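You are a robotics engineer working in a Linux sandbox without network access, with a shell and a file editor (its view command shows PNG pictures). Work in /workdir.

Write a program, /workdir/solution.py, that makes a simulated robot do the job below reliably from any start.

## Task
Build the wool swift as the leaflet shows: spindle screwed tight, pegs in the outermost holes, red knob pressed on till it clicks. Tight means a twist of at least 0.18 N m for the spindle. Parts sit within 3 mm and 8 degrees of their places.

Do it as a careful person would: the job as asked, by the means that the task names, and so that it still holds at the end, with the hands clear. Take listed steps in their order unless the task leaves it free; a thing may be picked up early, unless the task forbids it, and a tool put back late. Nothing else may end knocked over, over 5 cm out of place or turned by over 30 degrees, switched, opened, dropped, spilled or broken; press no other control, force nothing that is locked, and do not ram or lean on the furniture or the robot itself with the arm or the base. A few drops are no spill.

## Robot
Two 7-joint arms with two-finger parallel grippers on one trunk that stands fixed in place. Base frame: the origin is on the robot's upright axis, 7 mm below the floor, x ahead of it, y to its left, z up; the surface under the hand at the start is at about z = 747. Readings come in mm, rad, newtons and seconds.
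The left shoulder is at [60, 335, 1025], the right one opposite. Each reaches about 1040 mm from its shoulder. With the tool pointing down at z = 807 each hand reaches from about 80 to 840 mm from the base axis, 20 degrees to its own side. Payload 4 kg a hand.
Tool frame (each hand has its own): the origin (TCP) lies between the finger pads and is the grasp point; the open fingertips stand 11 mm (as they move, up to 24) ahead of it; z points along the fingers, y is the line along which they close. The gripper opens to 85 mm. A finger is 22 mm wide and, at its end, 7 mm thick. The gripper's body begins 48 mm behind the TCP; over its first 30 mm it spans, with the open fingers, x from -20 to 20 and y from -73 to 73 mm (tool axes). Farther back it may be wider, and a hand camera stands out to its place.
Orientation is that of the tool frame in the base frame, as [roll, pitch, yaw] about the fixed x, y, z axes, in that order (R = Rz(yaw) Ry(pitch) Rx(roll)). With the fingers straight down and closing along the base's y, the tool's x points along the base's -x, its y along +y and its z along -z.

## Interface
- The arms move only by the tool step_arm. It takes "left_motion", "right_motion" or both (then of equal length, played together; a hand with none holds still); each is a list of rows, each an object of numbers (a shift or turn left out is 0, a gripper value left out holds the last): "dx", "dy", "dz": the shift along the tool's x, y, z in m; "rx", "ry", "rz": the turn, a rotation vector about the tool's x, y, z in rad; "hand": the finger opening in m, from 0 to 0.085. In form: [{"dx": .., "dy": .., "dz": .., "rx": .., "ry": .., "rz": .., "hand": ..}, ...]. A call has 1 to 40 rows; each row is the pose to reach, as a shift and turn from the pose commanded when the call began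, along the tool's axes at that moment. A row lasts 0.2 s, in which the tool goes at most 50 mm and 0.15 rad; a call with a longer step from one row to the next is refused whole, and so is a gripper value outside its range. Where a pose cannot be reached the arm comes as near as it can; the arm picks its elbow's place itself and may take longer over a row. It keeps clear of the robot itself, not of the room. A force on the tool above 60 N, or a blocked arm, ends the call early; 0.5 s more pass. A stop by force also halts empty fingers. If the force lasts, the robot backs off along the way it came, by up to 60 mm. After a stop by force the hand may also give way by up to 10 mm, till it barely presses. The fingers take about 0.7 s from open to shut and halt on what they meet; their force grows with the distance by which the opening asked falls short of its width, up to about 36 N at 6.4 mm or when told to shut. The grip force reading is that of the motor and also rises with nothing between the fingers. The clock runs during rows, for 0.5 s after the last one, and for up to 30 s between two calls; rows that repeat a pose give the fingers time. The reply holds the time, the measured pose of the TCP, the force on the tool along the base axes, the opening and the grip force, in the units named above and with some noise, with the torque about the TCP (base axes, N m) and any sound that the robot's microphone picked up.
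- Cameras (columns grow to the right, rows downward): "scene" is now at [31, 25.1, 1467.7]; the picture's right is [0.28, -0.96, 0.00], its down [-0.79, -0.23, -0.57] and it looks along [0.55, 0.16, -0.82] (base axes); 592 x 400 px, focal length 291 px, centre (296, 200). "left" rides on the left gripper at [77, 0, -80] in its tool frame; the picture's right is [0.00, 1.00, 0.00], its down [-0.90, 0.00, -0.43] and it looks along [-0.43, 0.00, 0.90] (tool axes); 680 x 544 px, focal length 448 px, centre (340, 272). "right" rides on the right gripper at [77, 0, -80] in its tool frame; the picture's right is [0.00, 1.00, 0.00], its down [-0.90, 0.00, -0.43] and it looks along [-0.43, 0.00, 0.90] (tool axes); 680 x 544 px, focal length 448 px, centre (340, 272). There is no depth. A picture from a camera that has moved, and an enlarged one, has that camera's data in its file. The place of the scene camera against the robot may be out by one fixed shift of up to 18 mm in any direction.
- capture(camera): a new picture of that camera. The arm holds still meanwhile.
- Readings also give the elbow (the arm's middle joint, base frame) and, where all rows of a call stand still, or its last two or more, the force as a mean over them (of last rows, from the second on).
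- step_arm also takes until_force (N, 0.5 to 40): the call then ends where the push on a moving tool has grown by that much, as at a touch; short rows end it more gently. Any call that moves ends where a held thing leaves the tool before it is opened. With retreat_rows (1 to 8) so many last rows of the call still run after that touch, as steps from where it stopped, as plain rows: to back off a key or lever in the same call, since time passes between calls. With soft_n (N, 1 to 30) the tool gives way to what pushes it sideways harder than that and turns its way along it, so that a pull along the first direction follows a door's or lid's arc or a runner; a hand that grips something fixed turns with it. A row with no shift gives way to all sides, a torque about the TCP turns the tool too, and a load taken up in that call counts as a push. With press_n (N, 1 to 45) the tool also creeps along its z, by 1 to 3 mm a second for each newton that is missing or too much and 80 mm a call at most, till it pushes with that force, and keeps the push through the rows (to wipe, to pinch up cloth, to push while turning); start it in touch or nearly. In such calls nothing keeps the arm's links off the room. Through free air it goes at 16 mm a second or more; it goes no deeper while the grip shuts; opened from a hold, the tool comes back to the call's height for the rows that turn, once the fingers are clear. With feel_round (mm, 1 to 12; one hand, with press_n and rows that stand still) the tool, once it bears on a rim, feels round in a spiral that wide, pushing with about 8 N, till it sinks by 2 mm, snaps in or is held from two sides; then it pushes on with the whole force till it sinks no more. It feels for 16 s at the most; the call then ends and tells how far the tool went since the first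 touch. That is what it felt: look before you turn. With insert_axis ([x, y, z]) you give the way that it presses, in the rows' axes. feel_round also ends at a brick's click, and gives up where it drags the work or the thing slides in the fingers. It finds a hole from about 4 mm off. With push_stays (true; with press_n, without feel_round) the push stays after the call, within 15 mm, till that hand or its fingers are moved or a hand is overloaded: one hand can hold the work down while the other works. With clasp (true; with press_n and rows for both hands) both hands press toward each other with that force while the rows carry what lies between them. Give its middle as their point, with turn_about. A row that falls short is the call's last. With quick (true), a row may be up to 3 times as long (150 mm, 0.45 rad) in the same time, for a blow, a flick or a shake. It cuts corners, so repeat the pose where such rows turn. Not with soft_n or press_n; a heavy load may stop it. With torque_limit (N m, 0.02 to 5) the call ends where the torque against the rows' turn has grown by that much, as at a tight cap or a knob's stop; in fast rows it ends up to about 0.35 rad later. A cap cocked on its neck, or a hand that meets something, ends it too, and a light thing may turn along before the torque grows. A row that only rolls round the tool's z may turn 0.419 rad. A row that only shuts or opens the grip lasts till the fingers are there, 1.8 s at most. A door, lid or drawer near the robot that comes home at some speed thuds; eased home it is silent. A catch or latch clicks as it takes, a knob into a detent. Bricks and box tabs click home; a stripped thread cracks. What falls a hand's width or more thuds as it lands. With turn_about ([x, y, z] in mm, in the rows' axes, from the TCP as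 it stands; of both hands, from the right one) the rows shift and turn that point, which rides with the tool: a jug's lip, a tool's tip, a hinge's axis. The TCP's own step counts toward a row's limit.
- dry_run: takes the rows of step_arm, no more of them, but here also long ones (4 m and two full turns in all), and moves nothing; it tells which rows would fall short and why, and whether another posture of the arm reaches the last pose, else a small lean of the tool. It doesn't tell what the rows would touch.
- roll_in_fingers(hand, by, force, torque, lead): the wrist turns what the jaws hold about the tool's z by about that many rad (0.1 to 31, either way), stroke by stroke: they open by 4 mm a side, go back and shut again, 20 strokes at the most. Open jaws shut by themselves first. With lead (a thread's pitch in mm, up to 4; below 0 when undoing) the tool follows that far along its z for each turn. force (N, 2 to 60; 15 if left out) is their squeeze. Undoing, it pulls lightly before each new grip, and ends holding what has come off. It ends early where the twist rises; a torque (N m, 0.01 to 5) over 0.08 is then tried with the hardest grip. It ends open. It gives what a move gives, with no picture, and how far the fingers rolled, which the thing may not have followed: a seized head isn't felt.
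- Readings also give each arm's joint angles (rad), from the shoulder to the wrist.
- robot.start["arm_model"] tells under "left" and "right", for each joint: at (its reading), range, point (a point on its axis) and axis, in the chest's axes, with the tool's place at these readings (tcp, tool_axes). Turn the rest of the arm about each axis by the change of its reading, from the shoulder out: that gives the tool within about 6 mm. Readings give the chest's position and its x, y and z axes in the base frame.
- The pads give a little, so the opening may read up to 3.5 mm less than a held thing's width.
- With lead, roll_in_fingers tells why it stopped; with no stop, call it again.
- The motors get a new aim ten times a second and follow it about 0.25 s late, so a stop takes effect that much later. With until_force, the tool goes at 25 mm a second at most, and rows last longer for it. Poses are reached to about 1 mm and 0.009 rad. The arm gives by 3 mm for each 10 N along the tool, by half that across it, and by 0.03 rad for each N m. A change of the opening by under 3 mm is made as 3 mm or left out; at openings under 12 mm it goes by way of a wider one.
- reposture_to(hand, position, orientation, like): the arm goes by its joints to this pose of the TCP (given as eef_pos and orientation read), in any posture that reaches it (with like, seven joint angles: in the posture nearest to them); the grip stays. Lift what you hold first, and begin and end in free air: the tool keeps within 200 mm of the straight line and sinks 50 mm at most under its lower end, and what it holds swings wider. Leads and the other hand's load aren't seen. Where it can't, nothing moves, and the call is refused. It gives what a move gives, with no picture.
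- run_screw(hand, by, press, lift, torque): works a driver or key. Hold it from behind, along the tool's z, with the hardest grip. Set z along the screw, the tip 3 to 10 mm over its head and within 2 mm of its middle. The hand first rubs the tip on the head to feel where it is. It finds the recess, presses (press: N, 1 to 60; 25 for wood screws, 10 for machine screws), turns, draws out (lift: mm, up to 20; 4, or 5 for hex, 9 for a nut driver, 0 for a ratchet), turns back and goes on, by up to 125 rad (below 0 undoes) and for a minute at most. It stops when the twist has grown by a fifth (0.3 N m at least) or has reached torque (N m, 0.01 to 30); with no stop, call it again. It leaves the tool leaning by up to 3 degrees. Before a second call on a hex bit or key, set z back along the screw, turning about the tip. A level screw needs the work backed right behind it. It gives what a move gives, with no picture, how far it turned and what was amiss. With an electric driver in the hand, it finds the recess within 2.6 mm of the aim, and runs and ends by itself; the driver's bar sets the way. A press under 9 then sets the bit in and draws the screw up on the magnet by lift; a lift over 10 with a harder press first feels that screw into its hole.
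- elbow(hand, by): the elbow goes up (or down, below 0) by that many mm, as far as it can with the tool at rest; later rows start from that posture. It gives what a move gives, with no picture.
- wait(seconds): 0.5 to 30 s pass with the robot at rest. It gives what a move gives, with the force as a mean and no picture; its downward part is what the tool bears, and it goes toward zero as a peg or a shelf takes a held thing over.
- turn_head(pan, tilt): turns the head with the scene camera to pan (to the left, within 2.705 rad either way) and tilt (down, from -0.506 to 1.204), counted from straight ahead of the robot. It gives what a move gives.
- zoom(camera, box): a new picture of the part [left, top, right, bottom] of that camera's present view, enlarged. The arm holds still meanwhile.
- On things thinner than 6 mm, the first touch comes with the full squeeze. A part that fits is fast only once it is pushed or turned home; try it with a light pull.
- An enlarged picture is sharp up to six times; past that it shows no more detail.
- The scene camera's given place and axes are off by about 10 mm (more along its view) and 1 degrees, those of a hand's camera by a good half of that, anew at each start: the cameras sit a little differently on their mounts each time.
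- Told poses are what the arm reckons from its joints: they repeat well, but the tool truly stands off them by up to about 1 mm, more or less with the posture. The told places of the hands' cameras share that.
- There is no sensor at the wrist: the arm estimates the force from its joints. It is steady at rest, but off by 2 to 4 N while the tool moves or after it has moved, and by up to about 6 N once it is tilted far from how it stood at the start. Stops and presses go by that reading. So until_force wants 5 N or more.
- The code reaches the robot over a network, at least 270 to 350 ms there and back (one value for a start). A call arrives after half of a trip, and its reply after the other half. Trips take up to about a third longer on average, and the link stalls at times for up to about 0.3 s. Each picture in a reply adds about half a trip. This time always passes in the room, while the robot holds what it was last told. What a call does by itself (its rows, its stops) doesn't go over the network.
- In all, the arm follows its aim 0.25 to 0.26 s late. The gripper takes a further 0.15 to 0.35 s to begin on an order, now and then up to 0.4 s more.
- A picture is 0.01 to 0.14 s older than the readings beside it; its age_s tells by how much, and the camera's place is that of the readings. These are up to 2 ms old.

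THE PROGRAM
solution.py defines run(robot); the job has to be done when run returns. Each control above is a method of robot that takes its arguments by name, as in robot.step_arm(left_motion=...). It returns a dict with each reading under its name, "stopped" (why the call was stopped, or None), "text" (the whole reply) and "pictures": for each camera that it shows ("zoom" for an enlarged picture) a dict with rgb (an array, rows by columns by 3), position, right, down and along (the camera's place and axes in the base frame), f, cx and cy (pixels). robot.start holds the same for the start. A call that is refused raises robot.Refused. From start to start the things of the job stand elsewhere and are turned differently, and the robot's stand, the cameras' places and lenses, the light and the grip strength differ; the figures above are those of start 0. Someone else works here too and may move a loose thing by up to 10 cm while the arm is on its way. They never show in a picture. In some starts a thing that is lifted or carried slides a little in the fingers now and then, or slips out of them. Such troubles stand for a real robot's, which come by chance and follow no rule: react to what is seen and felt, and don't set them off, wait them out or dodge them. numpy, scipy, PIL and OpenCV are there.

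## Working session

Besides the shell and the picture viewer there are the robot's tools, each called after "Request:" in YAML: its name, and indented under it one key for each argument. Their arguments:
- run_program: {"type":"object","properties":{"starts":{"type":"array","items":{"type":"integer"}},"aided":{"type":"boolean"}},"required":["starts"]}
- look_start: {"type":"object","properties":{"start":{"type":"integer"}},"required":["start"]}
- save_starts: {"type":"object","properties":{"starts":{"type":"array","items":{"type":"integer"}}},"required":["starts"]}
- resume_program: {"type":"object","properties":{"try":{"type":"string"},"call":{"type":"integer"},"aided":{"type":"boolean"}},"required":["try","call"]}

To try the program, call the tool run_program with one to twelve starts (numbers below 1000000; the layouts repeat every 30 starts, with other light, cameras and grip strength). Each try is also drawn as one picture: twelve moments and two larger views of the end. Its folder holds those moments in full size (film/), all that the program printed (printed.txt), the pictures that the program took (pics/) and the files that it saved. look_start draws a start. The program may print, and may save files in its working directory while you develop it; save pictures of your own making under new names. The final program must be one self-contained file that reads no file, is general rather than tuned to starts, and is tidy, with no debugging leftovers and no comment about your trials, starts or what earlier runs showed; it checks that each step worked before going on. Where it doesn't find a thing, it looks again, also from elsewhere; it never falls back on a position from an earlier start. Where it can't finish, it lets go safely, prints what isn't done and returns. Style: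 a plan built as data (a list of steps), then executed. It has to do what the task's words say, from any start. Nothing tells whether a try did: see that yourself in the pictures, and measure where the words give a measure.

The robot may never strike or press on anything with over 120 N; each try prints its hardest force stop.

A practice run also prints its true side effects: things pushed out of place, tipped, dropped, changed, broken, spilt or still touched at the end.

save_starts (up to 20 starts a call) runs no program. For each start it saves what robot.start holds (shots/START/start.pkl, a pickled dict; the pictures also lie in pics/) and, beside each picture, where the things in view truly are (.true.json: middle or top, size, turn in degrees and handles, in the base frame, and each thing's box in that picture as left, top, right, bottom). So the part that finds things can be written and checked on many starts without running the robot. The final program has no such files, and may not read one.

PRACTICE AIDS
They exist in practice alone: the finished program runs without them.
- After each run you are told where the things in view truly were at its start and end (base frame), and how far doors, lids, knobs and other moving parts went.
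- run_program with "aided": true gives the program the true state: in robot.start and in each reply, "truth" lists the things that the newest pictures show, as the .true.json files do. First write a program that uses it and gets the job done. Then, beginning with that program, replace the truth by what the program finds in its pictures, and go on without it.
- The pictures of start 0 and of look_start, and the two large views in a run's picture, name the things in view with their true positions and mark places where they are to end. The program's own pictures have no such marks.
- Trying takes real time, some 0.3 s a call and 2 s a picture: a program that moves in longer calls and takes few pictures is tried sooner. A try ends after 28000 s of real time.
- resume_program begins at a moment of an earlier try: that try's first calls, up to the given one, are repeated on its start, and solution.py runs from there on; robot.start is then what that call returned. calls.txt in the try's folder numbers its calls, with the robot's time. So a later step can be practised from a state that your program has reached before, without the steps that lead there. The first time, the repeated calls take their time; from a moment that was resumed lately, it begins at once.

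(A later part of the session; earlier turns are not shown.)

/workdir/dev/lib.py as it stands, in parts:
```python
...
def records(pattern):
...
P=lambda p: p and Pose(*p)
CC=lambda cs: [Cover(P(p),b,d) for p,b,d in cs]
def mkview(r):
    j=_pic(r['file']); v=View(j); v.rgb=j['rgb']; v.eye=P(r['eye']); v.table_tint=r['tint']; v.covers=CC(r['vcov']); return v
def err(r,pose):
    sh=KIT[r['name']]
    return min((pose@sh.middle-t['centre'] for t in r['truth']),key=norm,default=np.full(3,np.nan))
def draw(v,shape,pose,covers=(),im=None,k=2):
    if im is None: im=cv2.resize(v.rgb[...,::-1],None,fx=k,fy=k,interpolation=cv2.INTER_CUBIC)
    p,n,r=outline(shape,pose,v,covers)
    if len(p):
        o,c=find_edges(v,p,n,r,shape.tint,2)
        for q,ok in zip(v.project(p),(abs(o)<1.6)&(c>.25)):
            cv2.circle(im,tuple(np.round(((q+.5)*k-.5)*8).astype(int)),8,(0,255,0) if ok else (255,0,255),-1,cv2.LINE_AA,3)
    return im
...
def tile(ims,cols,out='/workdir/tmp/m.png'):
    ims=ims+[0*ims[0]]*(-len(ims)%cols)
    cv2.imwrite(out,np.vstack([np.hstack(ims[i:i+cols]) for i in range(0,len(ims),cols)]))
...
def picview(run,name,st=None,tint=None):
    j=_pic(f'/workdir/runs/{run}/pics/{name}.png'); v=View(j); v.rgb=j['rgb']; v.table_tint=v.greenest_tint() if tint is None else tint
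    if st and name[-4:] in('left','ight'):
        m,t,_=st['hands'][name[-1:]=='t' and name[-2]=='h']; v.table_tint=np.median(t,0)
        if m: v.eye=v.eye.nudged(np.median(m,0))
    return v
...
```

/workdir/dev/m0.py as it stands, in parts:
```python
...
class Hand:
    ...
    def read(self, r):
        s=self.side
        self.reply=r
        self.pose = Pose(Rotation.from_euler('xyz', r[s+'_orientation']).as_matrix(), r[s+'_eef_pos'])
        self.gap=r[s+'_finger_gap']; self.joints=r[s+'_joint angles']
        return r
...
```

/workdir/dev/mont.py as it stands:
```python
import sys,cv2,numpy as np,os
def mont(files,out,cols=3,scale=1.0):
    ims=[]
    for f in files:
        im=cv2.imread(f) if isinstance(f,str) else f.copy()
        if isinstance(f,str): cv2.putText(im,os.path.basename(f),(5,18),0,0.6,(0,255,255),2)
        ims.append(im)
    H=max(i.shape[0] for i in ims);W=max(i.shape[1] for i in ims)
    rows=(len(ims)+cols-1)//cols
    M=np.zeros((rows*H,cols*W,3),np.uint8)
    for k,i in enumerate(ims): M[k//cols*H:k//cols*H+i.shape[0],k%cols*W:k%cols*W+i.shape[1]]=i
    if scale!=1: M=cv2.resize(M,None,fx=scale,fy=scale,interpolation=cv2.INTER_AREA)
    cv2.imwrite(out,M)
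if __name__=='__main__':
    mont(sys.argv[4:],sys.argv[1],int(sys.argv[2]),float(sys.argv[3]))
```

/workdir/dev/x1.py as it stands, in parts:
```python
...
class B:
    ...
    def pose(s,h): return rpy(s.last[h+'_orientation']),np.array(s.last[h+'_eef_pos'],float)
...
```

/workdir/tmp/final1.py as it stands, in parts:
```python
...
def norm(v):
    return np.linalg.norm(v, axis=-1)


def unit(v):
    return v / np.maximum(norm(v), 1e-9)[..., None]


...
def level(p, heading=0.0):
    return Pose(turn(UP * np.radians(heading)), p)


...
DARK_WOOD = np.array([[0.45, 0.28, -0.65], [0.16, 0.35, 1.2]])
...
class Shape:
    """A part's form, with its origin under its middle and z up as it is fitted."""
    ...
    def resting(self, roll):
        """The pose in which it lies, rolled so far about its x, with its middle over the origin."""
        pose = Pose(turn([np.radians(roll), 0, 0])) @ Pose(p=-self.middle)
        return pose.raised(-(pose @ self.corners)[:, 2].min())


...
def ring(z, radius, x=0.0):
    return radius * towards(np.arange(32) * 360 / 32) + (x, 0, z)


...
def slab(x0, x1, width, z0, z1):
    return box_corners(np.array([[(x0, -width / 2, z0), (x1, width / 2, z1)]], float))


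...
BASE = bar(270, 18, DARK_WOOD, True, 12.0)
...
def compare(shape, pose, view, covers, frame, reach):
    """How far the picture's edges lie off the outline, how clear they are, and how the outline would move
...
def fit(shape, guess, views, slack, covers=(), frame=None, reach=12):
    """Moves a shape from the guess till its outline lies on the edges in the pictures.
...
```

View /workdir/runs/051_start112/film.png

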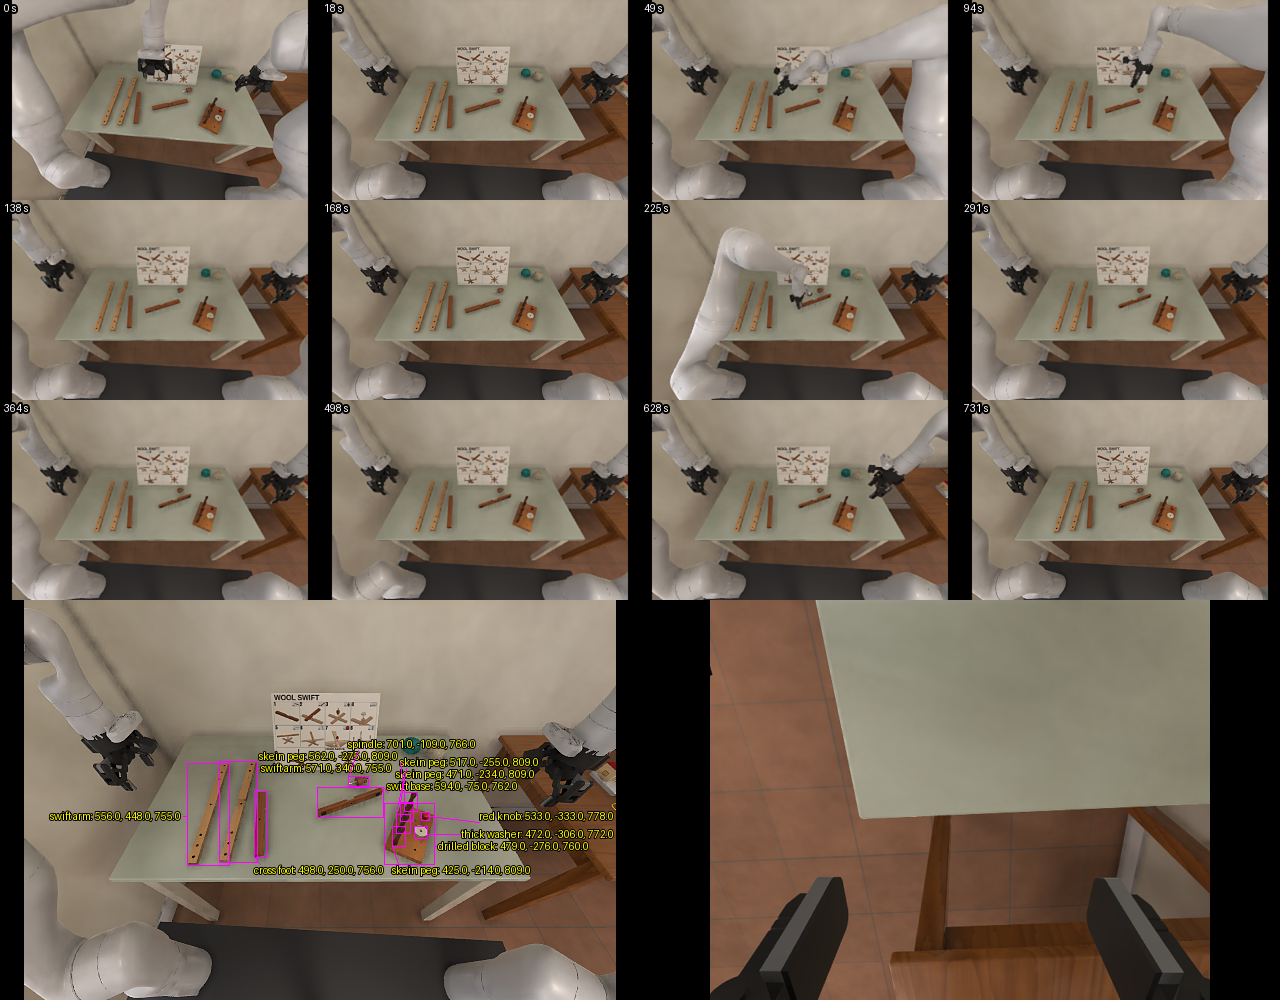

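```bash
cd /workdir && cat src/f_handling.py; ls runs/051_start112/pics | grep png | tr '\n' ' '
```

```text
# ---------------------------------------------------------------- picking and placing

def grips(shape, pose):
    """The ways to take hold of a part that lies so: (cost, the tool's pose in the part's frame)."""
    if shape.is_round:
        rest, (height, width, bite) = Pose(), shape.pinch
    else:
        rest = max(map(shape.resting, QUARTERS), key=lambda rest: (pose @ rest.inv).z[2])
        _, width, height = np.ptp(rest @ shape.corners, axis=0) / (1, 1, 2)
        bite = min(height - 2, 7)
    floor, tip = (pose @ shape.corners)[:, 2].min(), fingertip(width)
    if not shape.is_round:
        ways = [((back - 35) / 40 + lean / 30, back, heading, lean)
                for back in (35, 55, 75) for heading in (0, 180) for lean in (0, 20, 35)]
    elif pose.tilt < 30:
        ways = [(abs(lean) / 10, 0, heading, lean) for heading in ANY_HEADING for lean in (0, 25, -20)]
    else:
        ways = [(abs(lean - 45) / 30, 0, bearing(pose.R[2]) + heading, side * lean) for heading in (0, 180)
                for side in (1, -1) for lean in (36, 45, 54, 70, 90, 110, 135)]
        ways += [(3, 0, heading, side * 135) for heading in ANY_HEADING for side in (1, -1) if pose.tilt > 150]
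    for cost, back, heading, lean in ways:
        grip = rest.inv @ pointing_down(height * UP - back * towards(heading), heading, lean).advanced(bite - tip)
        tool = pose @ grip
        if tool.z[2] < -0.55 and abs(tool.y[2]) < (0.2 if lean else 1 if shape.is_round else 0.3):
            sunk = floor + 1.5 + 4.3 - (tool @ [(6.7, 0, tip - 4.3), (-6.7, 0, tip - 4.3)])[:, 2].min()
            yield cost + 2 * max(0, -tool.x[2] - 0.3), grip.advanced(max(0, sunk) / tool.z[2])


class Handler(Bench):
    """Takes parts up and puts them down."""

    def access(self, hand, tool, width, points):
        """What it costs to come straight down to this pose round something so wide, and the opening to use."""
        strain = hand.strain(tool, tool.raised(60)) + self.whim()
        if strain == np.inf or not self.is_aloft(tool, width):
            return np.inf, None
        options = []
        for play in (22, 14, 8):
            room = min(hand.clearance(tool.raised(lift), width + play, points) for lift in (0, 25, 60))
            options.append((strain + 8 / play + (12 / room if room > 2.5 else np.inf), width + play))
        return min(options)

    def points_about(self, part, pose):
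        """The obstacles that stand higher than the part's underside at this pose."""
        return self.obstacles(part, above=(pose @ part.shape.corners)[:, 2].min() + 4)

    def best_goal(self, hand, part, grip, goals):
        """The cost and the number of the goal that suits this grip best."""
        strains = [hand.strain(goal @ grip) for goal in goals]
        best = np.inf, 0
        for k in np.argsort(strains):
            if strains[k] + 0.8 >= best[0]:
                break
            points = self.points_about(part, goals[k])
            best = min(best, (self.access(hand, goals[k] @ grip, part.shape.width(grip), points)[0], k))
        return best

    def transfers(self, part, pose, goals):
        """The ways to take a part from this pose to one of the goals: (cost, hand, grip, opening)."""
        points = self.points_about(part, pose)
        picks = []
        for (cost, grip), hand in itertools.product(grips(part.shape, pose), self.idle_hands(part)):
            effort, gap = self.access(hand, pose @ grip, part.shape.width(grip), points)
            picks.append((cost + effort, hand, grip, gap))
        best = np.inf
        for cost, hand, grip, gap in sorted(picks, key=first):
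            if cost + 1 >= best:
                break
            cost += self.best_goal(hand, part, grip, goals)[0]
            best = min(best, cost)
            yield cost, hand, grip, gap

    def close_on(self, hand, tool, width):
        """Comes straight down to the pose and shuts the fingers on something so wide."""
        hand.settle(tool.raised(hand.pose.p[2] - tool.p[2]), 0.6)
        if hand.lower(tool.p[2], 8, 4) > 3:
            raise Trouble(f"the {hand.side} fingers met something on their way down")
        hand.settle(tool, 0.5)
        hand.grasp(width)

    def pick(self, part, goals):
        """Takes a part up so that it can be put at one of the goals; gives the hand."""
        hand, grip, gap = cheapest(self.transfers(part, part.pose, goals), f"take the {part.name}")
        self.travel(hand, (part.pose @ grip).raised(70))
        hand.grip(85 if part.shape is not PEG else gap)
        if not self.check(part, hand.look()):
            raise Trouble(f"the {part.name} is not where it was")
        tool = part.pose @ grip
        effort, gap = self.access(hand, tool, part.shape.width(grip), self.points_about(part, part.pose))
        if effort == np.inf:
            raise Trouble(f"the {part.name} cannot be taken as planned")
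        hand.grip(gap)
        self.close_on(hand, tool, part.shape.width(grip))
        hand.load, part.place, part.carrier = part, grip.inv, hand
        hand.move(hand.pose.shifted(30 * (part.pose.z if part.pose.tilt < 30 else UP)), 8)
        return hand

    def check_load(self, hand, view):
        """Whether it is seen how the load sits in the fingers, in which it may have slid or swung."""
        part = hand.load
        if hand.gap < part.held_width - 8:
            raise Trouble(f"the {part.name} has left the fingers")
        grip, along = part.place.inv, UP if part.shape.is_round else towards(0)
        across, count = unit(np.cross(along, grip.y)), 2 if part.shape.is_round else 14
        pinch = Pose(np.column_stack([along, np.cross(across, along), across]), grip @ (0, 0, 12))
        slides = sorted(6 * np.arange(-count, count + 1), key=abs)
        moves = [Pose(p=side * across) @ pinch.nudged((0, 0, 0, 0, swung, 0)) @ pinch.inv @ Pose(p=slide * along)
                 for side, swung in ((0, 0), (5, 0), (-5, 0), (0, 0.15), (0, -0.15)) for slide in slides]
        before = part.pose
        is_seen = self.check(part, view, (3, 0.9, 2.4, 1, 3, 0.5), pinch, moves=moves, margin=0.3)
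        slid = (before.inv @ part.pose).p[2]
        if part.shape is PEG and abs(slid) > 3:
            # Seen nearly end on, a slide along its length looks much like one across, and is far likelier.
            match = fit(PEG, before.advanced(slid), [view], (6, 0.4, 0.4, 0.4, 0.4, 0.2), self.covers(part), pinch)
            part.put(match.pose if match.support > 0.65 else part.pose, hand)
        return is_seen

    def let_go(self, hand, play=14):
        """Opens the fingers a little and lifts them off."""
        if hand.load:
            hand.load.put(hand.load.pose)
            hand.load = None
        hand.grip(min(85, hand.gap + play))
        hand.move(hand.pose.raised(np.clip(self.table.height + 225 - hand.pose.p[2], 0, 75)), 15)

    def lay_down(self, hand, goals):
        """Puts the load on the table at the handiest of the goals."""
        part = hand.load
        goal = goals[cheapest([self.best_goal(hand, part, part.place.inv, goals)], f"put the {part.name} down")[0]]
        self.travel(hand, (goal @ part.place.inv).raised(35))
        self.check_load(hand, hand.look())
        tool = goal @ part.place.inv
        hand.settle(tool.raised(25), 1)
        if hand.lower(tool.p[2] - 0.5, 8, 2) > 10:
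            raise Trouble(f"something lies under the {part.name}")
        self.let_go(hand)
        part.put(goal)
        if not self.check(part, hand.look(), needed=0.8):
            self.find(part)

    def resting_places(self, part, *keep_off):
        """Poses on the table, in easy reach, with the most room about them: a few for each heading."""
        rolls = part.shape.rests[:2] if part.shape.is_round else [90 * round(bearing(part.pose.R[2, :0:-1]) / 90)]
        anything, places = KDTree(np.vstack([self.obstacles(part), *keep_off])[:, :2]), []
        grid = np.array([(x, y, self.table.height) for x in range(400, 700, 30) for y in range(-360, 481, 30)])
        grid = grid[self.table.bears(grid, 90)]
        for rest, heading in itertools.product(map(part.shape.resting, rolls), range(0, 360, 45)):
            points = grid[:, None] + level((0, 0, 0), heading) @ rest @ part.shape.skin[::5]
            room = anything.query(points[..., :2])[0].min(1) * self.table.bears(points).all(1)
            for _ in range(4):
                spot = grid[np.argmax(room)]
                places += [level(spot, heading) @ rest] * int(room.max() > 20)
                room[norm(grid - spot) < 100] = 0
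        return places

    def lay_ready(self, part, goals, *keep_off):
        """Lays a part down in a free place, turned so that it is easily taken to one of the goals."""
        stops = self.resting_places(part, *keep_off)
        costs = [min((way[0] for way in self.transfers(part, stop, goals)), default=np.inf) for stop in stops]
        for extra in (1, 3, np.inf):
            handy = [stop for stop, cost in zip(stops, costs) if cost <= min(costs) + extra]
            with suppress(NoWay):
                hand = part.carrier if part.carrier in self.hands else self.pick(part, handy)
                return self.lay_down(hand, handy)
        if not any(hand.is_shut for hand in self.hands):
            self.push_free(part) if part.shape.is_round else self.drag_free(part)
        raise NoWay(f"the {part.name} could not be taken where it lay")

    def shoves(self, part, points):
        """The ways in which a part can slide to a roomier spot: (cost, direction, length)."""
        solid, flat = KDTree(points), KDTree(points[:, :2])
        lengths = (40, 80, 120) if part.shape.is_round else (25, 50, 80, 120, 180, 240)
        for way, length in itertools.product(towards(part.pose.heading + np.arange(0, 360, 30)), lengths):
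            gaps = [solid.query(part.skin + gone * way)[0].min() for gone in spaced(0, length)]
            goal = part.middle + length * way
            before, after = flat.query([part.middle[:2], goal[:2]])[0]
            if min(gaps) > min(gaps[0] - 2, 5) and after > before + 10 and self.table.bears(goal, 60):
                yield 400 / min(after, 70) + length / 60, way, length

    def push_free(self, part):
        """Shoves a part, with the shut fingertips, out of a spot where the fingers cannot get round it."""
        points, floor = self.points_about(part, part.pose), part.skin[:, 2].min()
        everything = np.vstack([points, part.skin])
        stances = [pointing_down((0, 0, 0), side, lean).spun(spin).R
                   for side in range(0, 360, 30) for lean in (15, 35, 55) for spin in QUARTERS]

        def is_clear(a, b, near):
            return all(self.left.clearance(pose, 0, near) > 2 for pose in [a, *blend(a, b, 15)])

        def options():
            for cost, way, length in sorted(self.shoves(part, points), key=first)[:10]:
                line = part.middle - np.outer(range(0, 300, 3), way)
                gaps = box_distance(part.pose.inv @ line, part.shape.boxes)
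                for R, back, aside in itertools.product(stances, (16, 30), (0, 5, -5)):
                    tip = np.r_[line[gaps > back][0, :2], floor + 2 + 8 * abs(R[2, :2]).sum()]
                    start = Pose(R, tip + aside * np.cross(way, UP)).advanced(-fingertip(0))
                    above, end = start.advanced(-80), start.shifted((length + 8) * way)
                    if self.is_aloft(start, 0) and is_clear(start, above, everything) and is_clear(start, end, points):
                        for hand in self.hands:
                            effort = hand.strain(above, start, end) + abs(aside) / 5 + back / 30 + self.whim()
                            yield cost + effort, hand, above, start, end

        hand, above, start, end = cheapest(options(), f"get at the {part.name}")
        hand.grip(20)
        self.travel(hand, above.advanced(-30))
        hand.grip(0)
        hand.follow(blend(hand.pose, start, 4) + blend(start, end, 3), until_force=10)
        hand.move(hand.pose.advanced(-110), 10)
        hand.grip(20)
        part.put(part.pose.shifted(end.p - start.p))

    def drag_free(self, bar):
        """Draws a bar away from its neighbours, with the shut fingertips pressed on top of it."""
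        way, length = cheapest(self.shoves(bar, self.points_about(bar, bar.pose)), f"get at the {bar.name}")
        near = bar.skin[abs(bar.shape.skin[:, 0] - np.copysign(26, bar.pose.x @ way)) < 6]
        self.push_down(near[near[:, 2] > near[:, 2].max() - 3].mean(0), 7, length * way)
        bar.put(bar.pose.shifted(length * way + 5 * UP))

    def hand_over(self, bar):
        """Rights a bar that has fallen over, by passing it from one hand to the other."""
        roll = 45 * round(bar.pose.tilt / 90)
        offers = [level((470, y, self.table.height + up), heading) @ bar.shape.resting(side * roll) for side in (1, -1)
                  for y in (-40, 80) for up in (90, 140, 200) for heading in (0, 30, 150, 180, 210, 330)]
        giver = bar.carrier if bar.carrier in self.hands else self.pick(bar, offers)
        taker, points, held = giver.partner, self.obstacles(bar), bar.place.inv

        def options():
            for offer, (cost, grip) in itertools.product(offers, grips(bar.shape, Pose())):
                given, taken = offer @ held, offer @ grip
                if abs(grip.p[0] - held.p[0]) > 85 and taker.crowding(taken, given) < 0.92:
                    cost += giver.strain(given) + taker.strain(taken, taken.advanced(-70)) + offer.p[2] / 100
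                    if cost < np.inf and self.is_free(giver, given, points) and self.is_free(taker, taken, points):
                        yield cost, given, grip

        given, grip = cheapest(options(), f"turn the {bar.name} over")
        self.travel(giver, given)
        self.check_load(giver, giver.look())
        taker.grip(60)
        self.fly(taker, (bar.pose @ grip).advanced(-70))
        taker.move(bar.pose @ grip, 6)
        taker.grasp(bar.shape.width(grip))
        giver.load, taker.load, bar.place, bar.carrier = None, bar, grip.inv, taker
        giver.grip(60)
        giver.move(giver.pose.advanced(-80), 15)

    def take(self, part, goals):
        """Gets a part into a hand, ready for one of the goals; one that lies awkwardly is first laid down anew."""
        with suppress(NoWay):
            if not part.shape.is_round and part.pose.tilt > 45:
                self.hand_over(part)
            if part.carrier not in self.hands:
                return self.pick(part, goals)
            if self.best_goal(part.carrier, part, part.place.inv, goals)[0] < np.inf:
                return part.carrier
        self.lay_ready(part, goals)
        return self.pick(part, goals)

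    def push_down(self, point, force, drag=0.0):
        """Presses on a point with the shut fingertips, and drags it along so far."""
        points = self.obstacles(above=point[2] + 4)
        tools = [pointing_down(point + fingertip(0) * UP, heading) for heading in ANY_HEADING]
        hand, tool = cheapest([(max(hand.strain(pose.raised(40)) + 12 / max(hand.clearance(pose, 0, points), 0.1)
                                    for pose in (tool, tool.shifted(drag))), hand, tool)
                               for hand in self.idle_hands() for tool in tools], "press there")
        self.travel(hand, tool.raised(25))
        hand.grip(0)
        hand.settle(tool.raised(10), 0.6)
        with hand.partner.standing_firm():
            hand.lower(tool.p[2] - 1, 6, 1.5, tries=1)
        hand.press(force, 3, drag)
        hand.move(hand.pose.raised(45), 8)
        hand.grip(85)
000_left.png 000_right.png 000_scene.png 002_left.png 004_right.png 012_scene.png 013_zoom.png 014_zoom.png 015_zoom.png 016_zoom.png 017_zoom.png 020_left.png 022_left.png 028_right.png 030_right.png 034_right.png 038_right.png 045_left.png 047_left.png 053_right.png 055_right.png 058_right.png 061_right.png 071_left.png 078_right.png 087_left.png 092_scene.png 093_zoom.png 094_zoom.png 095_zoom.png 096_zoom.png 097_zoom.png 101_right.png 104_right.png 110_left.png 128_right.png 132_left.png 134_left.png 137_left.png 139_left.png 141_left.png 144_left.png 147_left.png 154_right.png 160_right.png 165_left.png 169_right.png 172_left.png 175_left.png 177_left.png 181_left.png 184_left.png 192_right.png 197_right.png 203_left.png 207_left.png 210_left.png 214_left.png 216_left.png 218_left.png 220_left.png 223_left.png 227_left.png 229_left.png 232_left.png 235_left.png 238_left.png 240_left.png 242_left.png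 247_right.png 252_left.png 257_left.png 259_left.png 262_left.png 266_left.png 268_left.png 270_left.png 272_left.png 275_left.png 278_left.png 282_left.png 285_left.png 288_right.png 291_left.png 293_left.png 297_right.png 300_right.png 302_right.png 305_right.png 310_right.png 312_right.png 315_left.png 318_left.png 321_left.png 323_left.png 325_left.png 330_scene.png 331_zoom.png 332_zoom.png 333_zoom.png 334_zoom.png 335_zoom.png 338_right.png 340_right.png 342_right.png 346_right.png 
```

```bash
cd /workdir && cat dev/lib.py dev/refind.py; python - <<'E'
import cv2, numpy as np
r='/workdir/runs/051_start112/pics/'
N=['110_left','128_right','132_left','165_left','169_right','172_left','175_left','203_left','207_left']
ims=[cv2.putText(cv2.resize(cv2.imread(r+n+'.png'),(510,408)),n,(5,20),0,.7,(0,0,255),2) for n in N]
cv2.imwrite('/workdir/tmp/m.png',np.vstack([np.hstack(ims[i:i+3]) for i in (0,3,6)]))
E
sed -n 88,135p runs/051_start112/calls.txt | cut -c1-170
```

```text
import sys,pickle,glob,os,json,functools
sys.path.insert(0,'/workdir/dev')
SRC=''.join(open(f).read() for f in sorted(glob.glob('/workdir/src/*.py')))
SRC=SRC.replace("    return Match(pose, (0.15","    globals()['LAST'] = dict(swell=swell[0], n=len(points), off=offsets, cl=clarity, pts=points)\n    return Match(pose, (0.15")
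exec(compile(SRC,'all','exec'))
from mont import mont
np.set_printoptions(precision=2,suppress=True,linewidth=200)
def records(pattern):
    for d in sorted(glob.glob('/workdir/runs/'+pattern)):
        if not os.path.exists(d+'/checks.pkl'): continue
        pics=sorted((f for f in glob.glob(d+'/pics/*.png') if '/000_' not in f),key=lambda f:int(os.path.basename(f).split('_')[0]))
        with open(d+'/checks.pkl','rb') as f:
            while True:
                try: r=pickle.load(f)
                except EOFError: break
                r['run']=os.path.basename(d); r['file']=pics[r['pic']] if r['pic']<len(pics) else None
                if r['file']: yield r
@functools.lru_cache(40)
def _pic(f):
    j=json.load(open(f[:-4]+'.json')); j['rgb']=cv2.imread(f)[...,::-1]; return j
P=lambda p: p and Pose(*p)
CC=lambda cs: [Cover(P(p),b,d) for p,b,d in cs]
def mkview(r):
    j=_pic(r['file']); v=View(j); v.rgb=j['rgb']; v.eye=P(r['eye']); v.table_tint=r['tint']; v.covers=CC(r['vcov']); return v
def err(r,pose):
    sh=KIT[r['name']]
    return min((pose@sh.middle-t['centre'] for t in r['truth']),key=norm,default=np.full(3,np.nan))
def draw(v,shape,pose,covers=(),im=None,k=2):
    if im is None: im=cv2.resize(v.rgb[...,::-1],None,fx=k,fy=k,interpolation=cv2.INTER_CUBIC)
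    p,n,r=outline(shape,pose,v,covers)
    if len(p):
        o,c=find_edges(v,p,n,r,shape.tint,2)
        for q,ok in zip(v.project(p),(abs(o)<1.6)&(c>.25)):
            cv2.circle(im,tuple(np.round(((q+.5)*k-.5)*8).astype(int)),8,(0,255,0) if ok else (255,0,255),-1,cv2.LINE_AA,3)
    return im
def crop(im,v,p,w=400,h=None,k=2):
    c=(v.project(np.array(p))+.5)*k
    return cv2.getRectSubPix(im,(w,h or w),tuple(map(float,np.round(c)+.5)))
def label(im,t): cv2.putText(im,t,(3,14),0,.5,(0,255,255),1,cv2.LINE_AA); return im
def tile(ims,cols,out='/workdir/tmp/m.png'):
    ims=ims+[0*ims[0]]*(-len(ims)%cols)
    cv2.imwrite(out,np.vstack([np.hstack(ims[i:i+cols]) for i in range(0,len(ims),cols)]))
def loadstate(run,name='state2'):
    st=pickle.load(open(f'/workdir/runs/{run}/{name}.pkl','rb')); T=Table.__new__(Table); T.__dict__=st['table']; st['T']=T; return st
def picview(run,name,st=None,tint=None):
    j=_pic(f'/workdir/runs/{run}/pics/{name}.png'); v=View(j); v.rgb=j['rgb']; v.table_tint=v.greenest_tint() if tint is None else tint
    if st and name[-4:] in('left','ight'):
        m,t,_=st['hands'][name[-1:]=='t' and name[-2]=='h']; v.table_tint=np.median(t,0)
        if m: v.eye=v.eye.nudged(np.median(m,0))
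    return v
def picof(run,call):
    """the name of the picture taken in that call"""
    import re
    n=[int(l.split()[0]) for l in open(f'/workdir/runs/{run}/calls.txt') if re.search(r' s (capture|zoom)',l)]
    pics=sorted((f for f in glob.glob(f'/workdir/runs/{run}/pics/*.png') if '/000_' not in f),key=lambda f:int(os.path.basename(f).split('_')[0]))
    return [os.path.basename(p)[:-4] for c,p in zip(n,pics) if c<=call][-2:]
"""refind.py RUN TROUBLECALL PART CALL.. : replays the search on recorded pictures"""
exec(open('/workdir/dev/lib.py').read())
def bench(run,tc):
    st=loadstate(run,'trouble%s'%tc); b=Builder.__new__(Builder); b.table=st['T']; b.hands=[]; b.parts={n:Part(n,KIT[n]) for n in KIT}
    for n,(pl,c) in st['parts'].items():
        b.parts[n].place=P(pl); b.parts[n].carrier=b.parts.get(c)
        if c in('left','right'): b.parts[n].place=Pose(*st['poses'][c=='right'][:2])@P(pl)
    return b,st
if __name__=='__main__':
    run,tc,name,*calls=sys.argv[1:]; b,st=bench(run,tc); part=b.parts[name]; ims=[]
    for c in calls:
        vs=[picview(run,p,st) for p in picof(run,int(c))]; cov=b.covers(part,2.5); pt=part.middle
        S=search(part,vs[0],b.table,(pt-320,pt+320),cov)[:6]
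        for m in S[:4]: print('  %.2f'%m.support,m.pose@part.shape.middle,'%.0f'%m.pose.tilt)
        m=triangulate(part.shape,[s.pose for s in S],vs,cov); print('tri %.2f'%m.support,m.pose and (m.pose@part.shape.middle,round(m.pose.tilt)))
        for v in vs: ims.append(draw(v,part.shape,m.pose if m.support>.3 else S[0].pose,cov,k=.9) if S else cv2.resize(v.rgb[...,::-1],None,fx=.9,fy=.9))
    tile(ims,2)
88 209.5 s step_arm
89 209.8 s capture
90 212.1 s step_arm
91 213.3 s step_arm
92 214.5 s step_arm
93 219.1 s step_arm
94 220.5 s step_arm
95 221.8 s step_arm
96 223.4 s step_arm
97 224.7 s wait
98 226.0 s wait
99 227.4 s step_arm
100 229.6 s step_arm
101 233.8 s step_arm
102 236.3 s step_arm
103 238.1 s elbow
104 238.4 s capture
105 241.1 s step_arm
106 243.6 s step_arm
107 245.5 s step_arm
108 245.8 s capture
109 248.2 s step_arm
110 248.5 s capture
111 251.4 s step_arm
112 251.7 s capture
113 254.7 s step_arm
114 255.0 s capture
115 260.5 s step_arm
116 260.9 s capture
117 272.8 s step_arm
118 273.1 s capture
119 276.4 s step_arm
120 278.1 s elbow
121 278.4 s capture
122 290.6 s step_arm
123 295.9 s step_arm
124 297.1 s step_arm
125 298.6 s elbow
126 299.8 s step_arm
127 300.1 s capture
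128 302.0 s wait
129 303.3 s wait
130 307.9 s step_arm
131 309.4 s elbow
132 309.7 s capture
133 313.7 s step_arm
134 314.9 s step_arm
135 318.2 s step_arm
```

View /workdir/tmp/m.png

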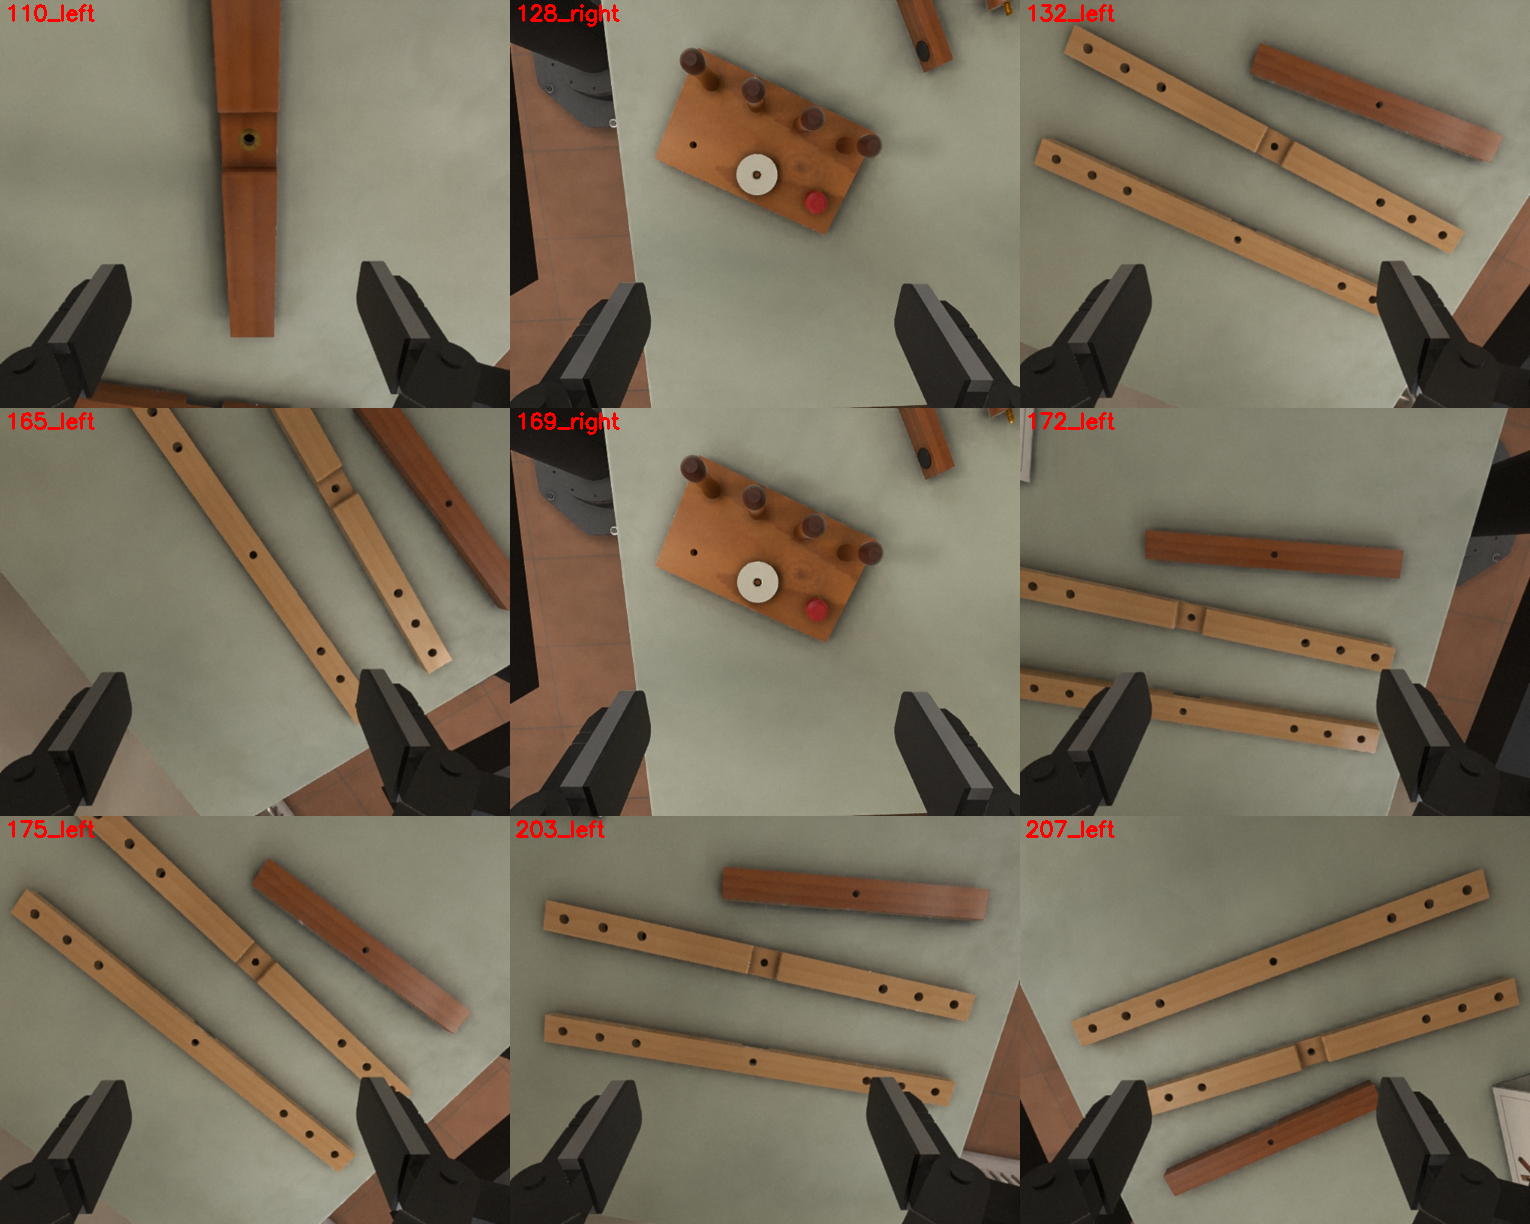

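```bash
cd /workdir && python - <<'E'
import cv2, numpy as np
r='/workdir/runs/051_start112/pics/'
N=['144_left','147_left','154_right','160_right','184_left','192_right']
ims=[cv2.putText(cv2.resize(cv2.imread(r+n+'.png'),(510,408)),n,(5,20),0,.7,(0,0,255),2) for n in N]
cv2.imwrite('/workdir/tmp/m.png',np.vstack([np.hstack(ims[i:i+3]) for i in (0,3)]))
E
```

```text
(no output)
```

View /workdir/tmp/m.png

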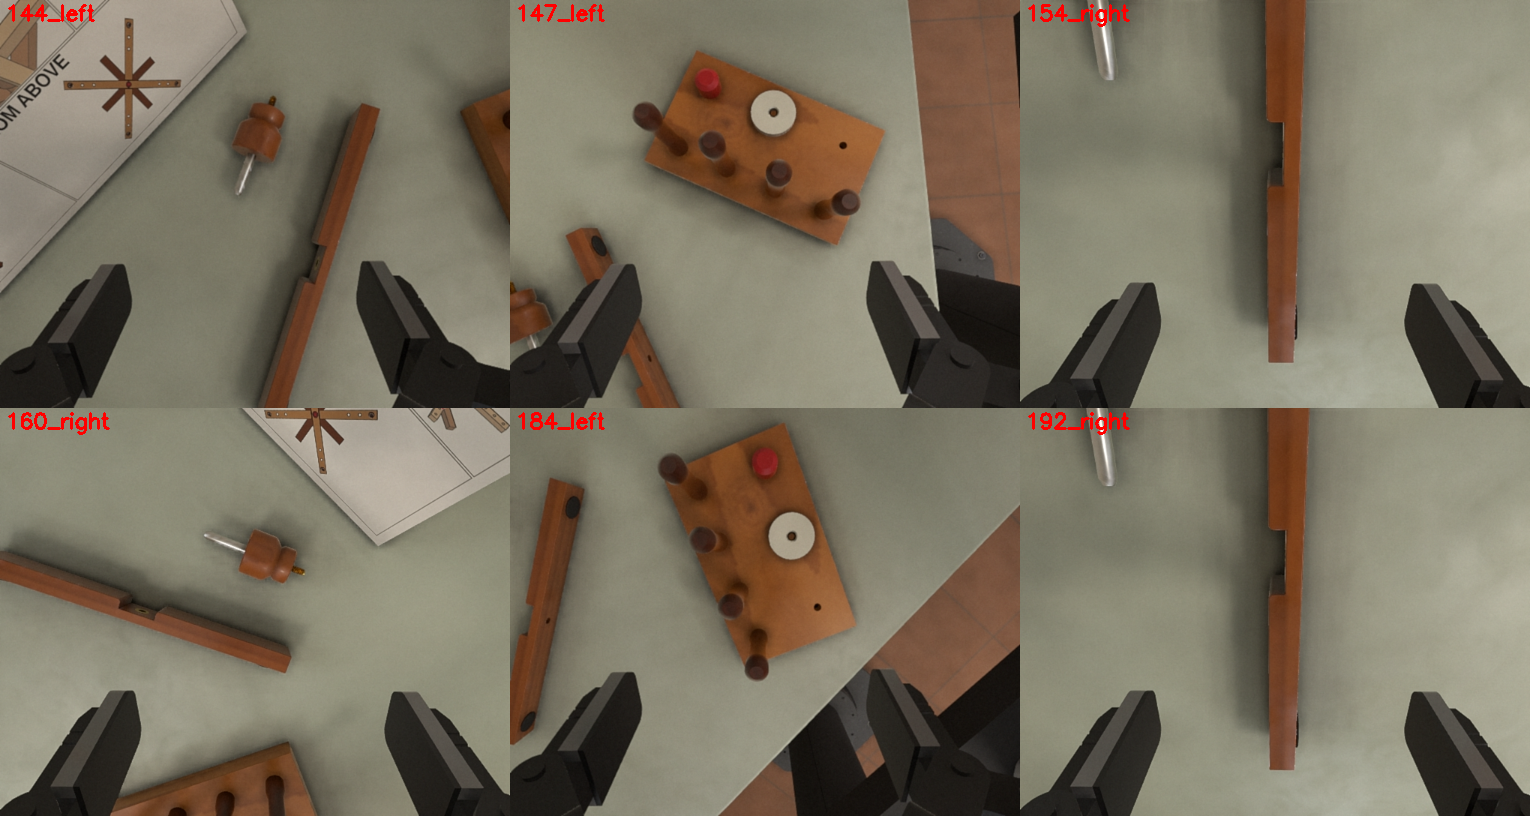

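```bash
cd /workdir && cat > tmp/h4.py <<'E'
exec(open('/workdir/dev/lib.py').read())
run='051_start112'; ims=[]
for n in ('154_right','160_right'):
  v=picview(run,n)
  for h in (-64,116):
    g=level((594,-75,747),h)@BASE.resting(90)
    m=fit(BASE,g,[v],(6,6,3,0,0,4),reach=20); m=fit(BASE,m.pose,[v],(1.6,1.6,.2,0,0,1.6))
    fr=level(m.pose@BASE.middle,m.pose.heading)
    off,cl,sl=compare(BASE,m.pose,v,[],fr,2)
    ag=(abs(off)<np.maximum(1.6,.5*norm(sl[:,:3])))&(cl>.25); w=unit(sl[:,:2])**2
    print(n,h,'%.2f'%m.support,m.pose@BASE.middle,ag.mean(),ag@w,w.sum(0))
    ims.append(draw(v,BASE,m.pose,k=1.1))
tile(ims,2)
E
python tmp/h4.py
```

```text
154_right -64 0.16 [591.8  -75.76 761.53] 0.4424778761061947 [ 0.24 99.76] [ 16.4 209.6]
154_right 116 0.33 [591.8  -73.18 761.46] 0.5136186770428015 [  3.77 128.23] [ 17.84 239.16]
160_right -64 0.31 [590.35 -80.59 762.31] 0.30980392156862746 [ 4.43 74.57] [ 19.76 235.24]
160_right 116 0.44 [594.58 -79.19 761.82] 0.6254980079681275 [  6.57 150.43] [ 20.07 230.93]
```

View /workdir/tmp/m.png

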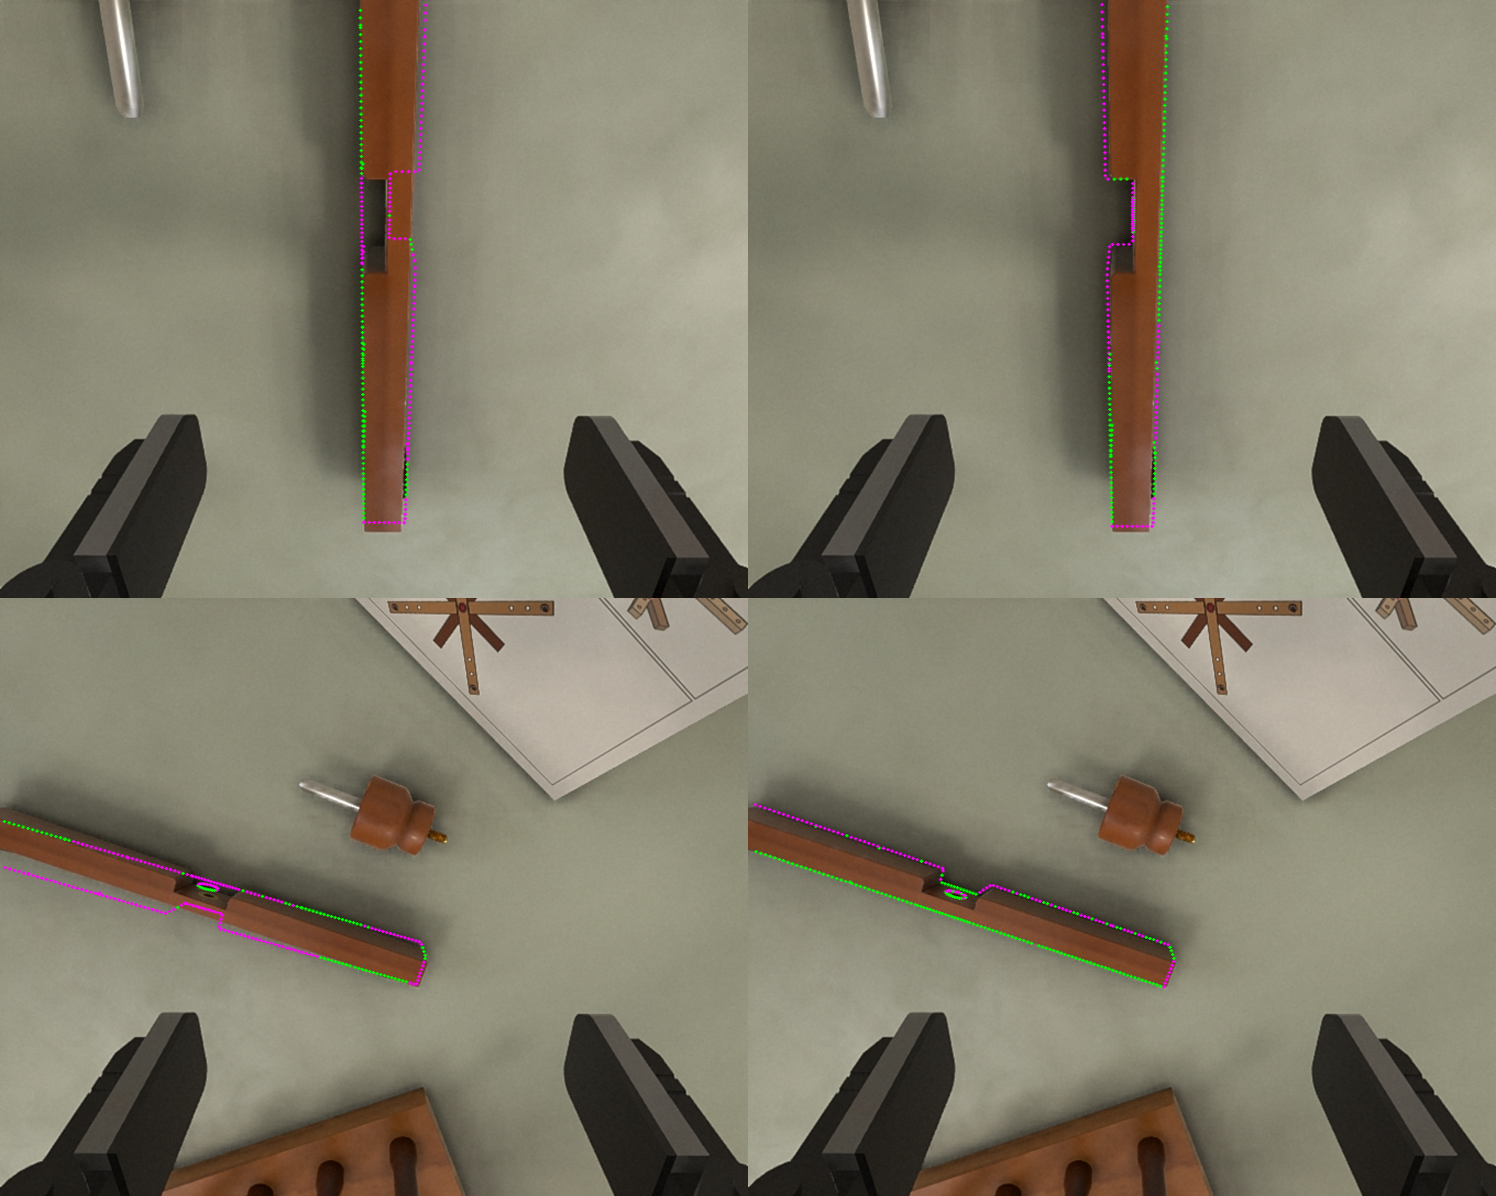

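```bash
cd /workdir && cat > tmp/h5.py <<'E'
exec(open('/workdir/dev/lib.py').read())
def bar2(length, height, tint, notch_up, bore, pad, mid):
    cuts = np.linspace(15.5, length / 2, 4)
    pieces = [slab(side * a, side * b, 30, pad, height) for a, b in itertools.pairwise(cuts) for side in (1, -1)]
    low, high = (pad, mid) if notch_up else (mid, height)
    rims = [ring(z, bore / 2) for z in (high, low)]
    return Shape(pieces + [slab(-15.5, 15.5, 30, low, high)], tint, rims, [slab(s*113,s*117,4,0,pad) for s in (1,-1)] if pad else (), notch_up=notch_up, rests=(0, 90, 180))
run='051_start112'
R=[r for r in records('04[5-9]*') if r['name'] in('base','foot') and r['truth']][::2]
print(len(R))
for pad,mid in [(0,9),(1.5,9.75),(2,10)]:
    S={'base':bar2(270,18,DARK_WOOD,True,12,pad,mid),'foot':bar2(270,18,DARK_WOOD,False,6.8,pad,mid)}; B=S['base']; o=[]
    for n in ('154_right','160_right','144_left','184_left'):
        v=picview(run,n); g=level((594,-75,747),116)@B.resting(90)
        m=fit(B,g,[v],(6,6,6,0,1,4),reach=20); m=fit(B,m.pose,[v],(1.6,1.6,2,0,1,1.6)); o.append(m.support)
    print(pad,mid,np.array(o))
    T={};E={}
    for r in R:
        m=fit(S[r['name']],P(r['pose']),[mkview(r)],r['slack'],CC(r['covers']),P(r['frame'])); k=(r['name'],'held' if r['held'] else r['step'][:14])
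        T.setdefault(k,[]).append(m.support); E.setdefault(k,[]).append(err(r,m.pose))
    for k in sorted(T):
        e=np.array(E[k])
        if len(e)>8: print('    ',*k,len(e),np.percentile(T[k],[0,10,50]),'xy rms %.2f z %.2f+-%.2f'%(np.sqrt(np.nanmean(e[:,:2]**2)*2),np.nanmean(e[:,2]),np.nanstd(e[:,2])))
E
export OMP_NUM_THREADS=1 OPENBLAS_NUM_THREADS=1; time python tmp/h5.py
```

```text
264
0 9 [0.19 0.39 0.24 0.56]
     base cross the foot 22 [0.51 0.75 0.92] xy rms 1.04 z 0.57+-0.36
     base lay the base w 29 [0.73 0.74 0.94] xy rms 0.74 z 0.65+-0.40
     base press the knob 20 [0. 0. 0.] xy rms 8.01 z 0.42+-0.00
     base put the lower  27 [0.67 0.79 0.96] xy rms 1.29 z 0.64+-0.41
     base put the washer 28 [0.59 0.73 0.97] xy rms 1.44 z 0.53+-0.39
     base screw the spin 27 [0.61 0.74 0.92] xy rms 1.12 z 0.49+-0.38
     foot cross the foot 22 [0.64 0.68 0.96] xy rms 0.95 z 0.67+-0.66
     foot held 12 [0.92 0.96 1.  ] xy rms 0.90 z 0.33+-0.61
     foot put the lower  14 [0.63 0.81 0.98] xy rms 1.29 z 0.48+-0.32
     foot put the washer 17 [0.68 0.78 0.98] xy rms 1.82 z 0.44+-0.31
     foot screw the spin 25 [0.51 0.76 0.93] xy rms 1.11 z 0.57+-0.35
1.5 9.75 [0.32 0.89 0.3  0.71]
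     base cross the foot 22 [0.56 0.77 0.97] xy rms 1.22 z 0.55+-0.36
     base lay the base w 29 [0.73 0.74 0.97] xy rms 0.81 z 0.65+-0.40
     base press the knob 20 [0. 0. 0.] xy rms 8.02 z 0.42+-0.00
     base put the lower  27 [0.66 0.8  0.96] xy rms 1.36 z 0.63+-0.41
     base put the washer 28 [0.54 0.79 0.97] xy rms 1.50 z 0.53+-0.39
     base screw the spin 27 [0.66 0.81 0.93] xy rms 1.06 z 0.48+-0.39
     foot cross the foot 22 [0.64 0.68 0.98] xy rms 0.95 z 0.55+-0.79
     foot held 12 [0.92 0.96 1.  ] xy rms 0.91 z 0.34+-0.61
     foot put the lower  14 [0.72 0.81 1.  ] xy rms 1.32 z 0.48+-0.32
     foot put the washer 17 [0.65 0.82 0.99] xy rms 1.84 z 0.44+-0.31
     foot screw the spin 25 [0.52 0.76 0.93] xy rms 1.06 z 0.56+-0.35
2 10 [0.74 0.82 0.59 0.69]
     base cross the foot 22 [0.59 0.75 0.96] xy rms 1.32 z 0.54+-0.36
     base lay the base w 29 [0.71 0.74 0.98] xy rms 0.84 z 0.65+-0.40
     base press the knob 20 [0. 0. 0.] xy rms 8.02 z 0.42+-0.00
     base put the lower  27 [0.67 0.78 0.95] xy rms 1.40 z 0.63+-0.41
     base put the washer 28 [0.56 0.76 0.97] xy rms 1.53 z 0.53+-0.39
     base screw the spin 27 [0.65 0.82 0.92] xy rms 1.08 z 0.48+-0.39
     foot cross the foot 22 [0.64 0.68 0.98] xy rms 0.95 z 0.46+-0.84
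     foot held 12 [0.91 0.96 1.  ] xy rms 0.91 z 0.34+-0.61
     foot put the lower  14 [0.72 0.81 0.99] xy rms 1.35 z 0.48+-0.32
     foot put the washer 17 [0.63 0.84 0.99] xy rms 1.85 z 0.44+-0.31
     foot screw the spin 25 [0.53 0.76 0.93] xy rms 1.06 z 0.56+-0.35
real	0m39.162s
user	0m37.928s
sys	0m1.036s
```

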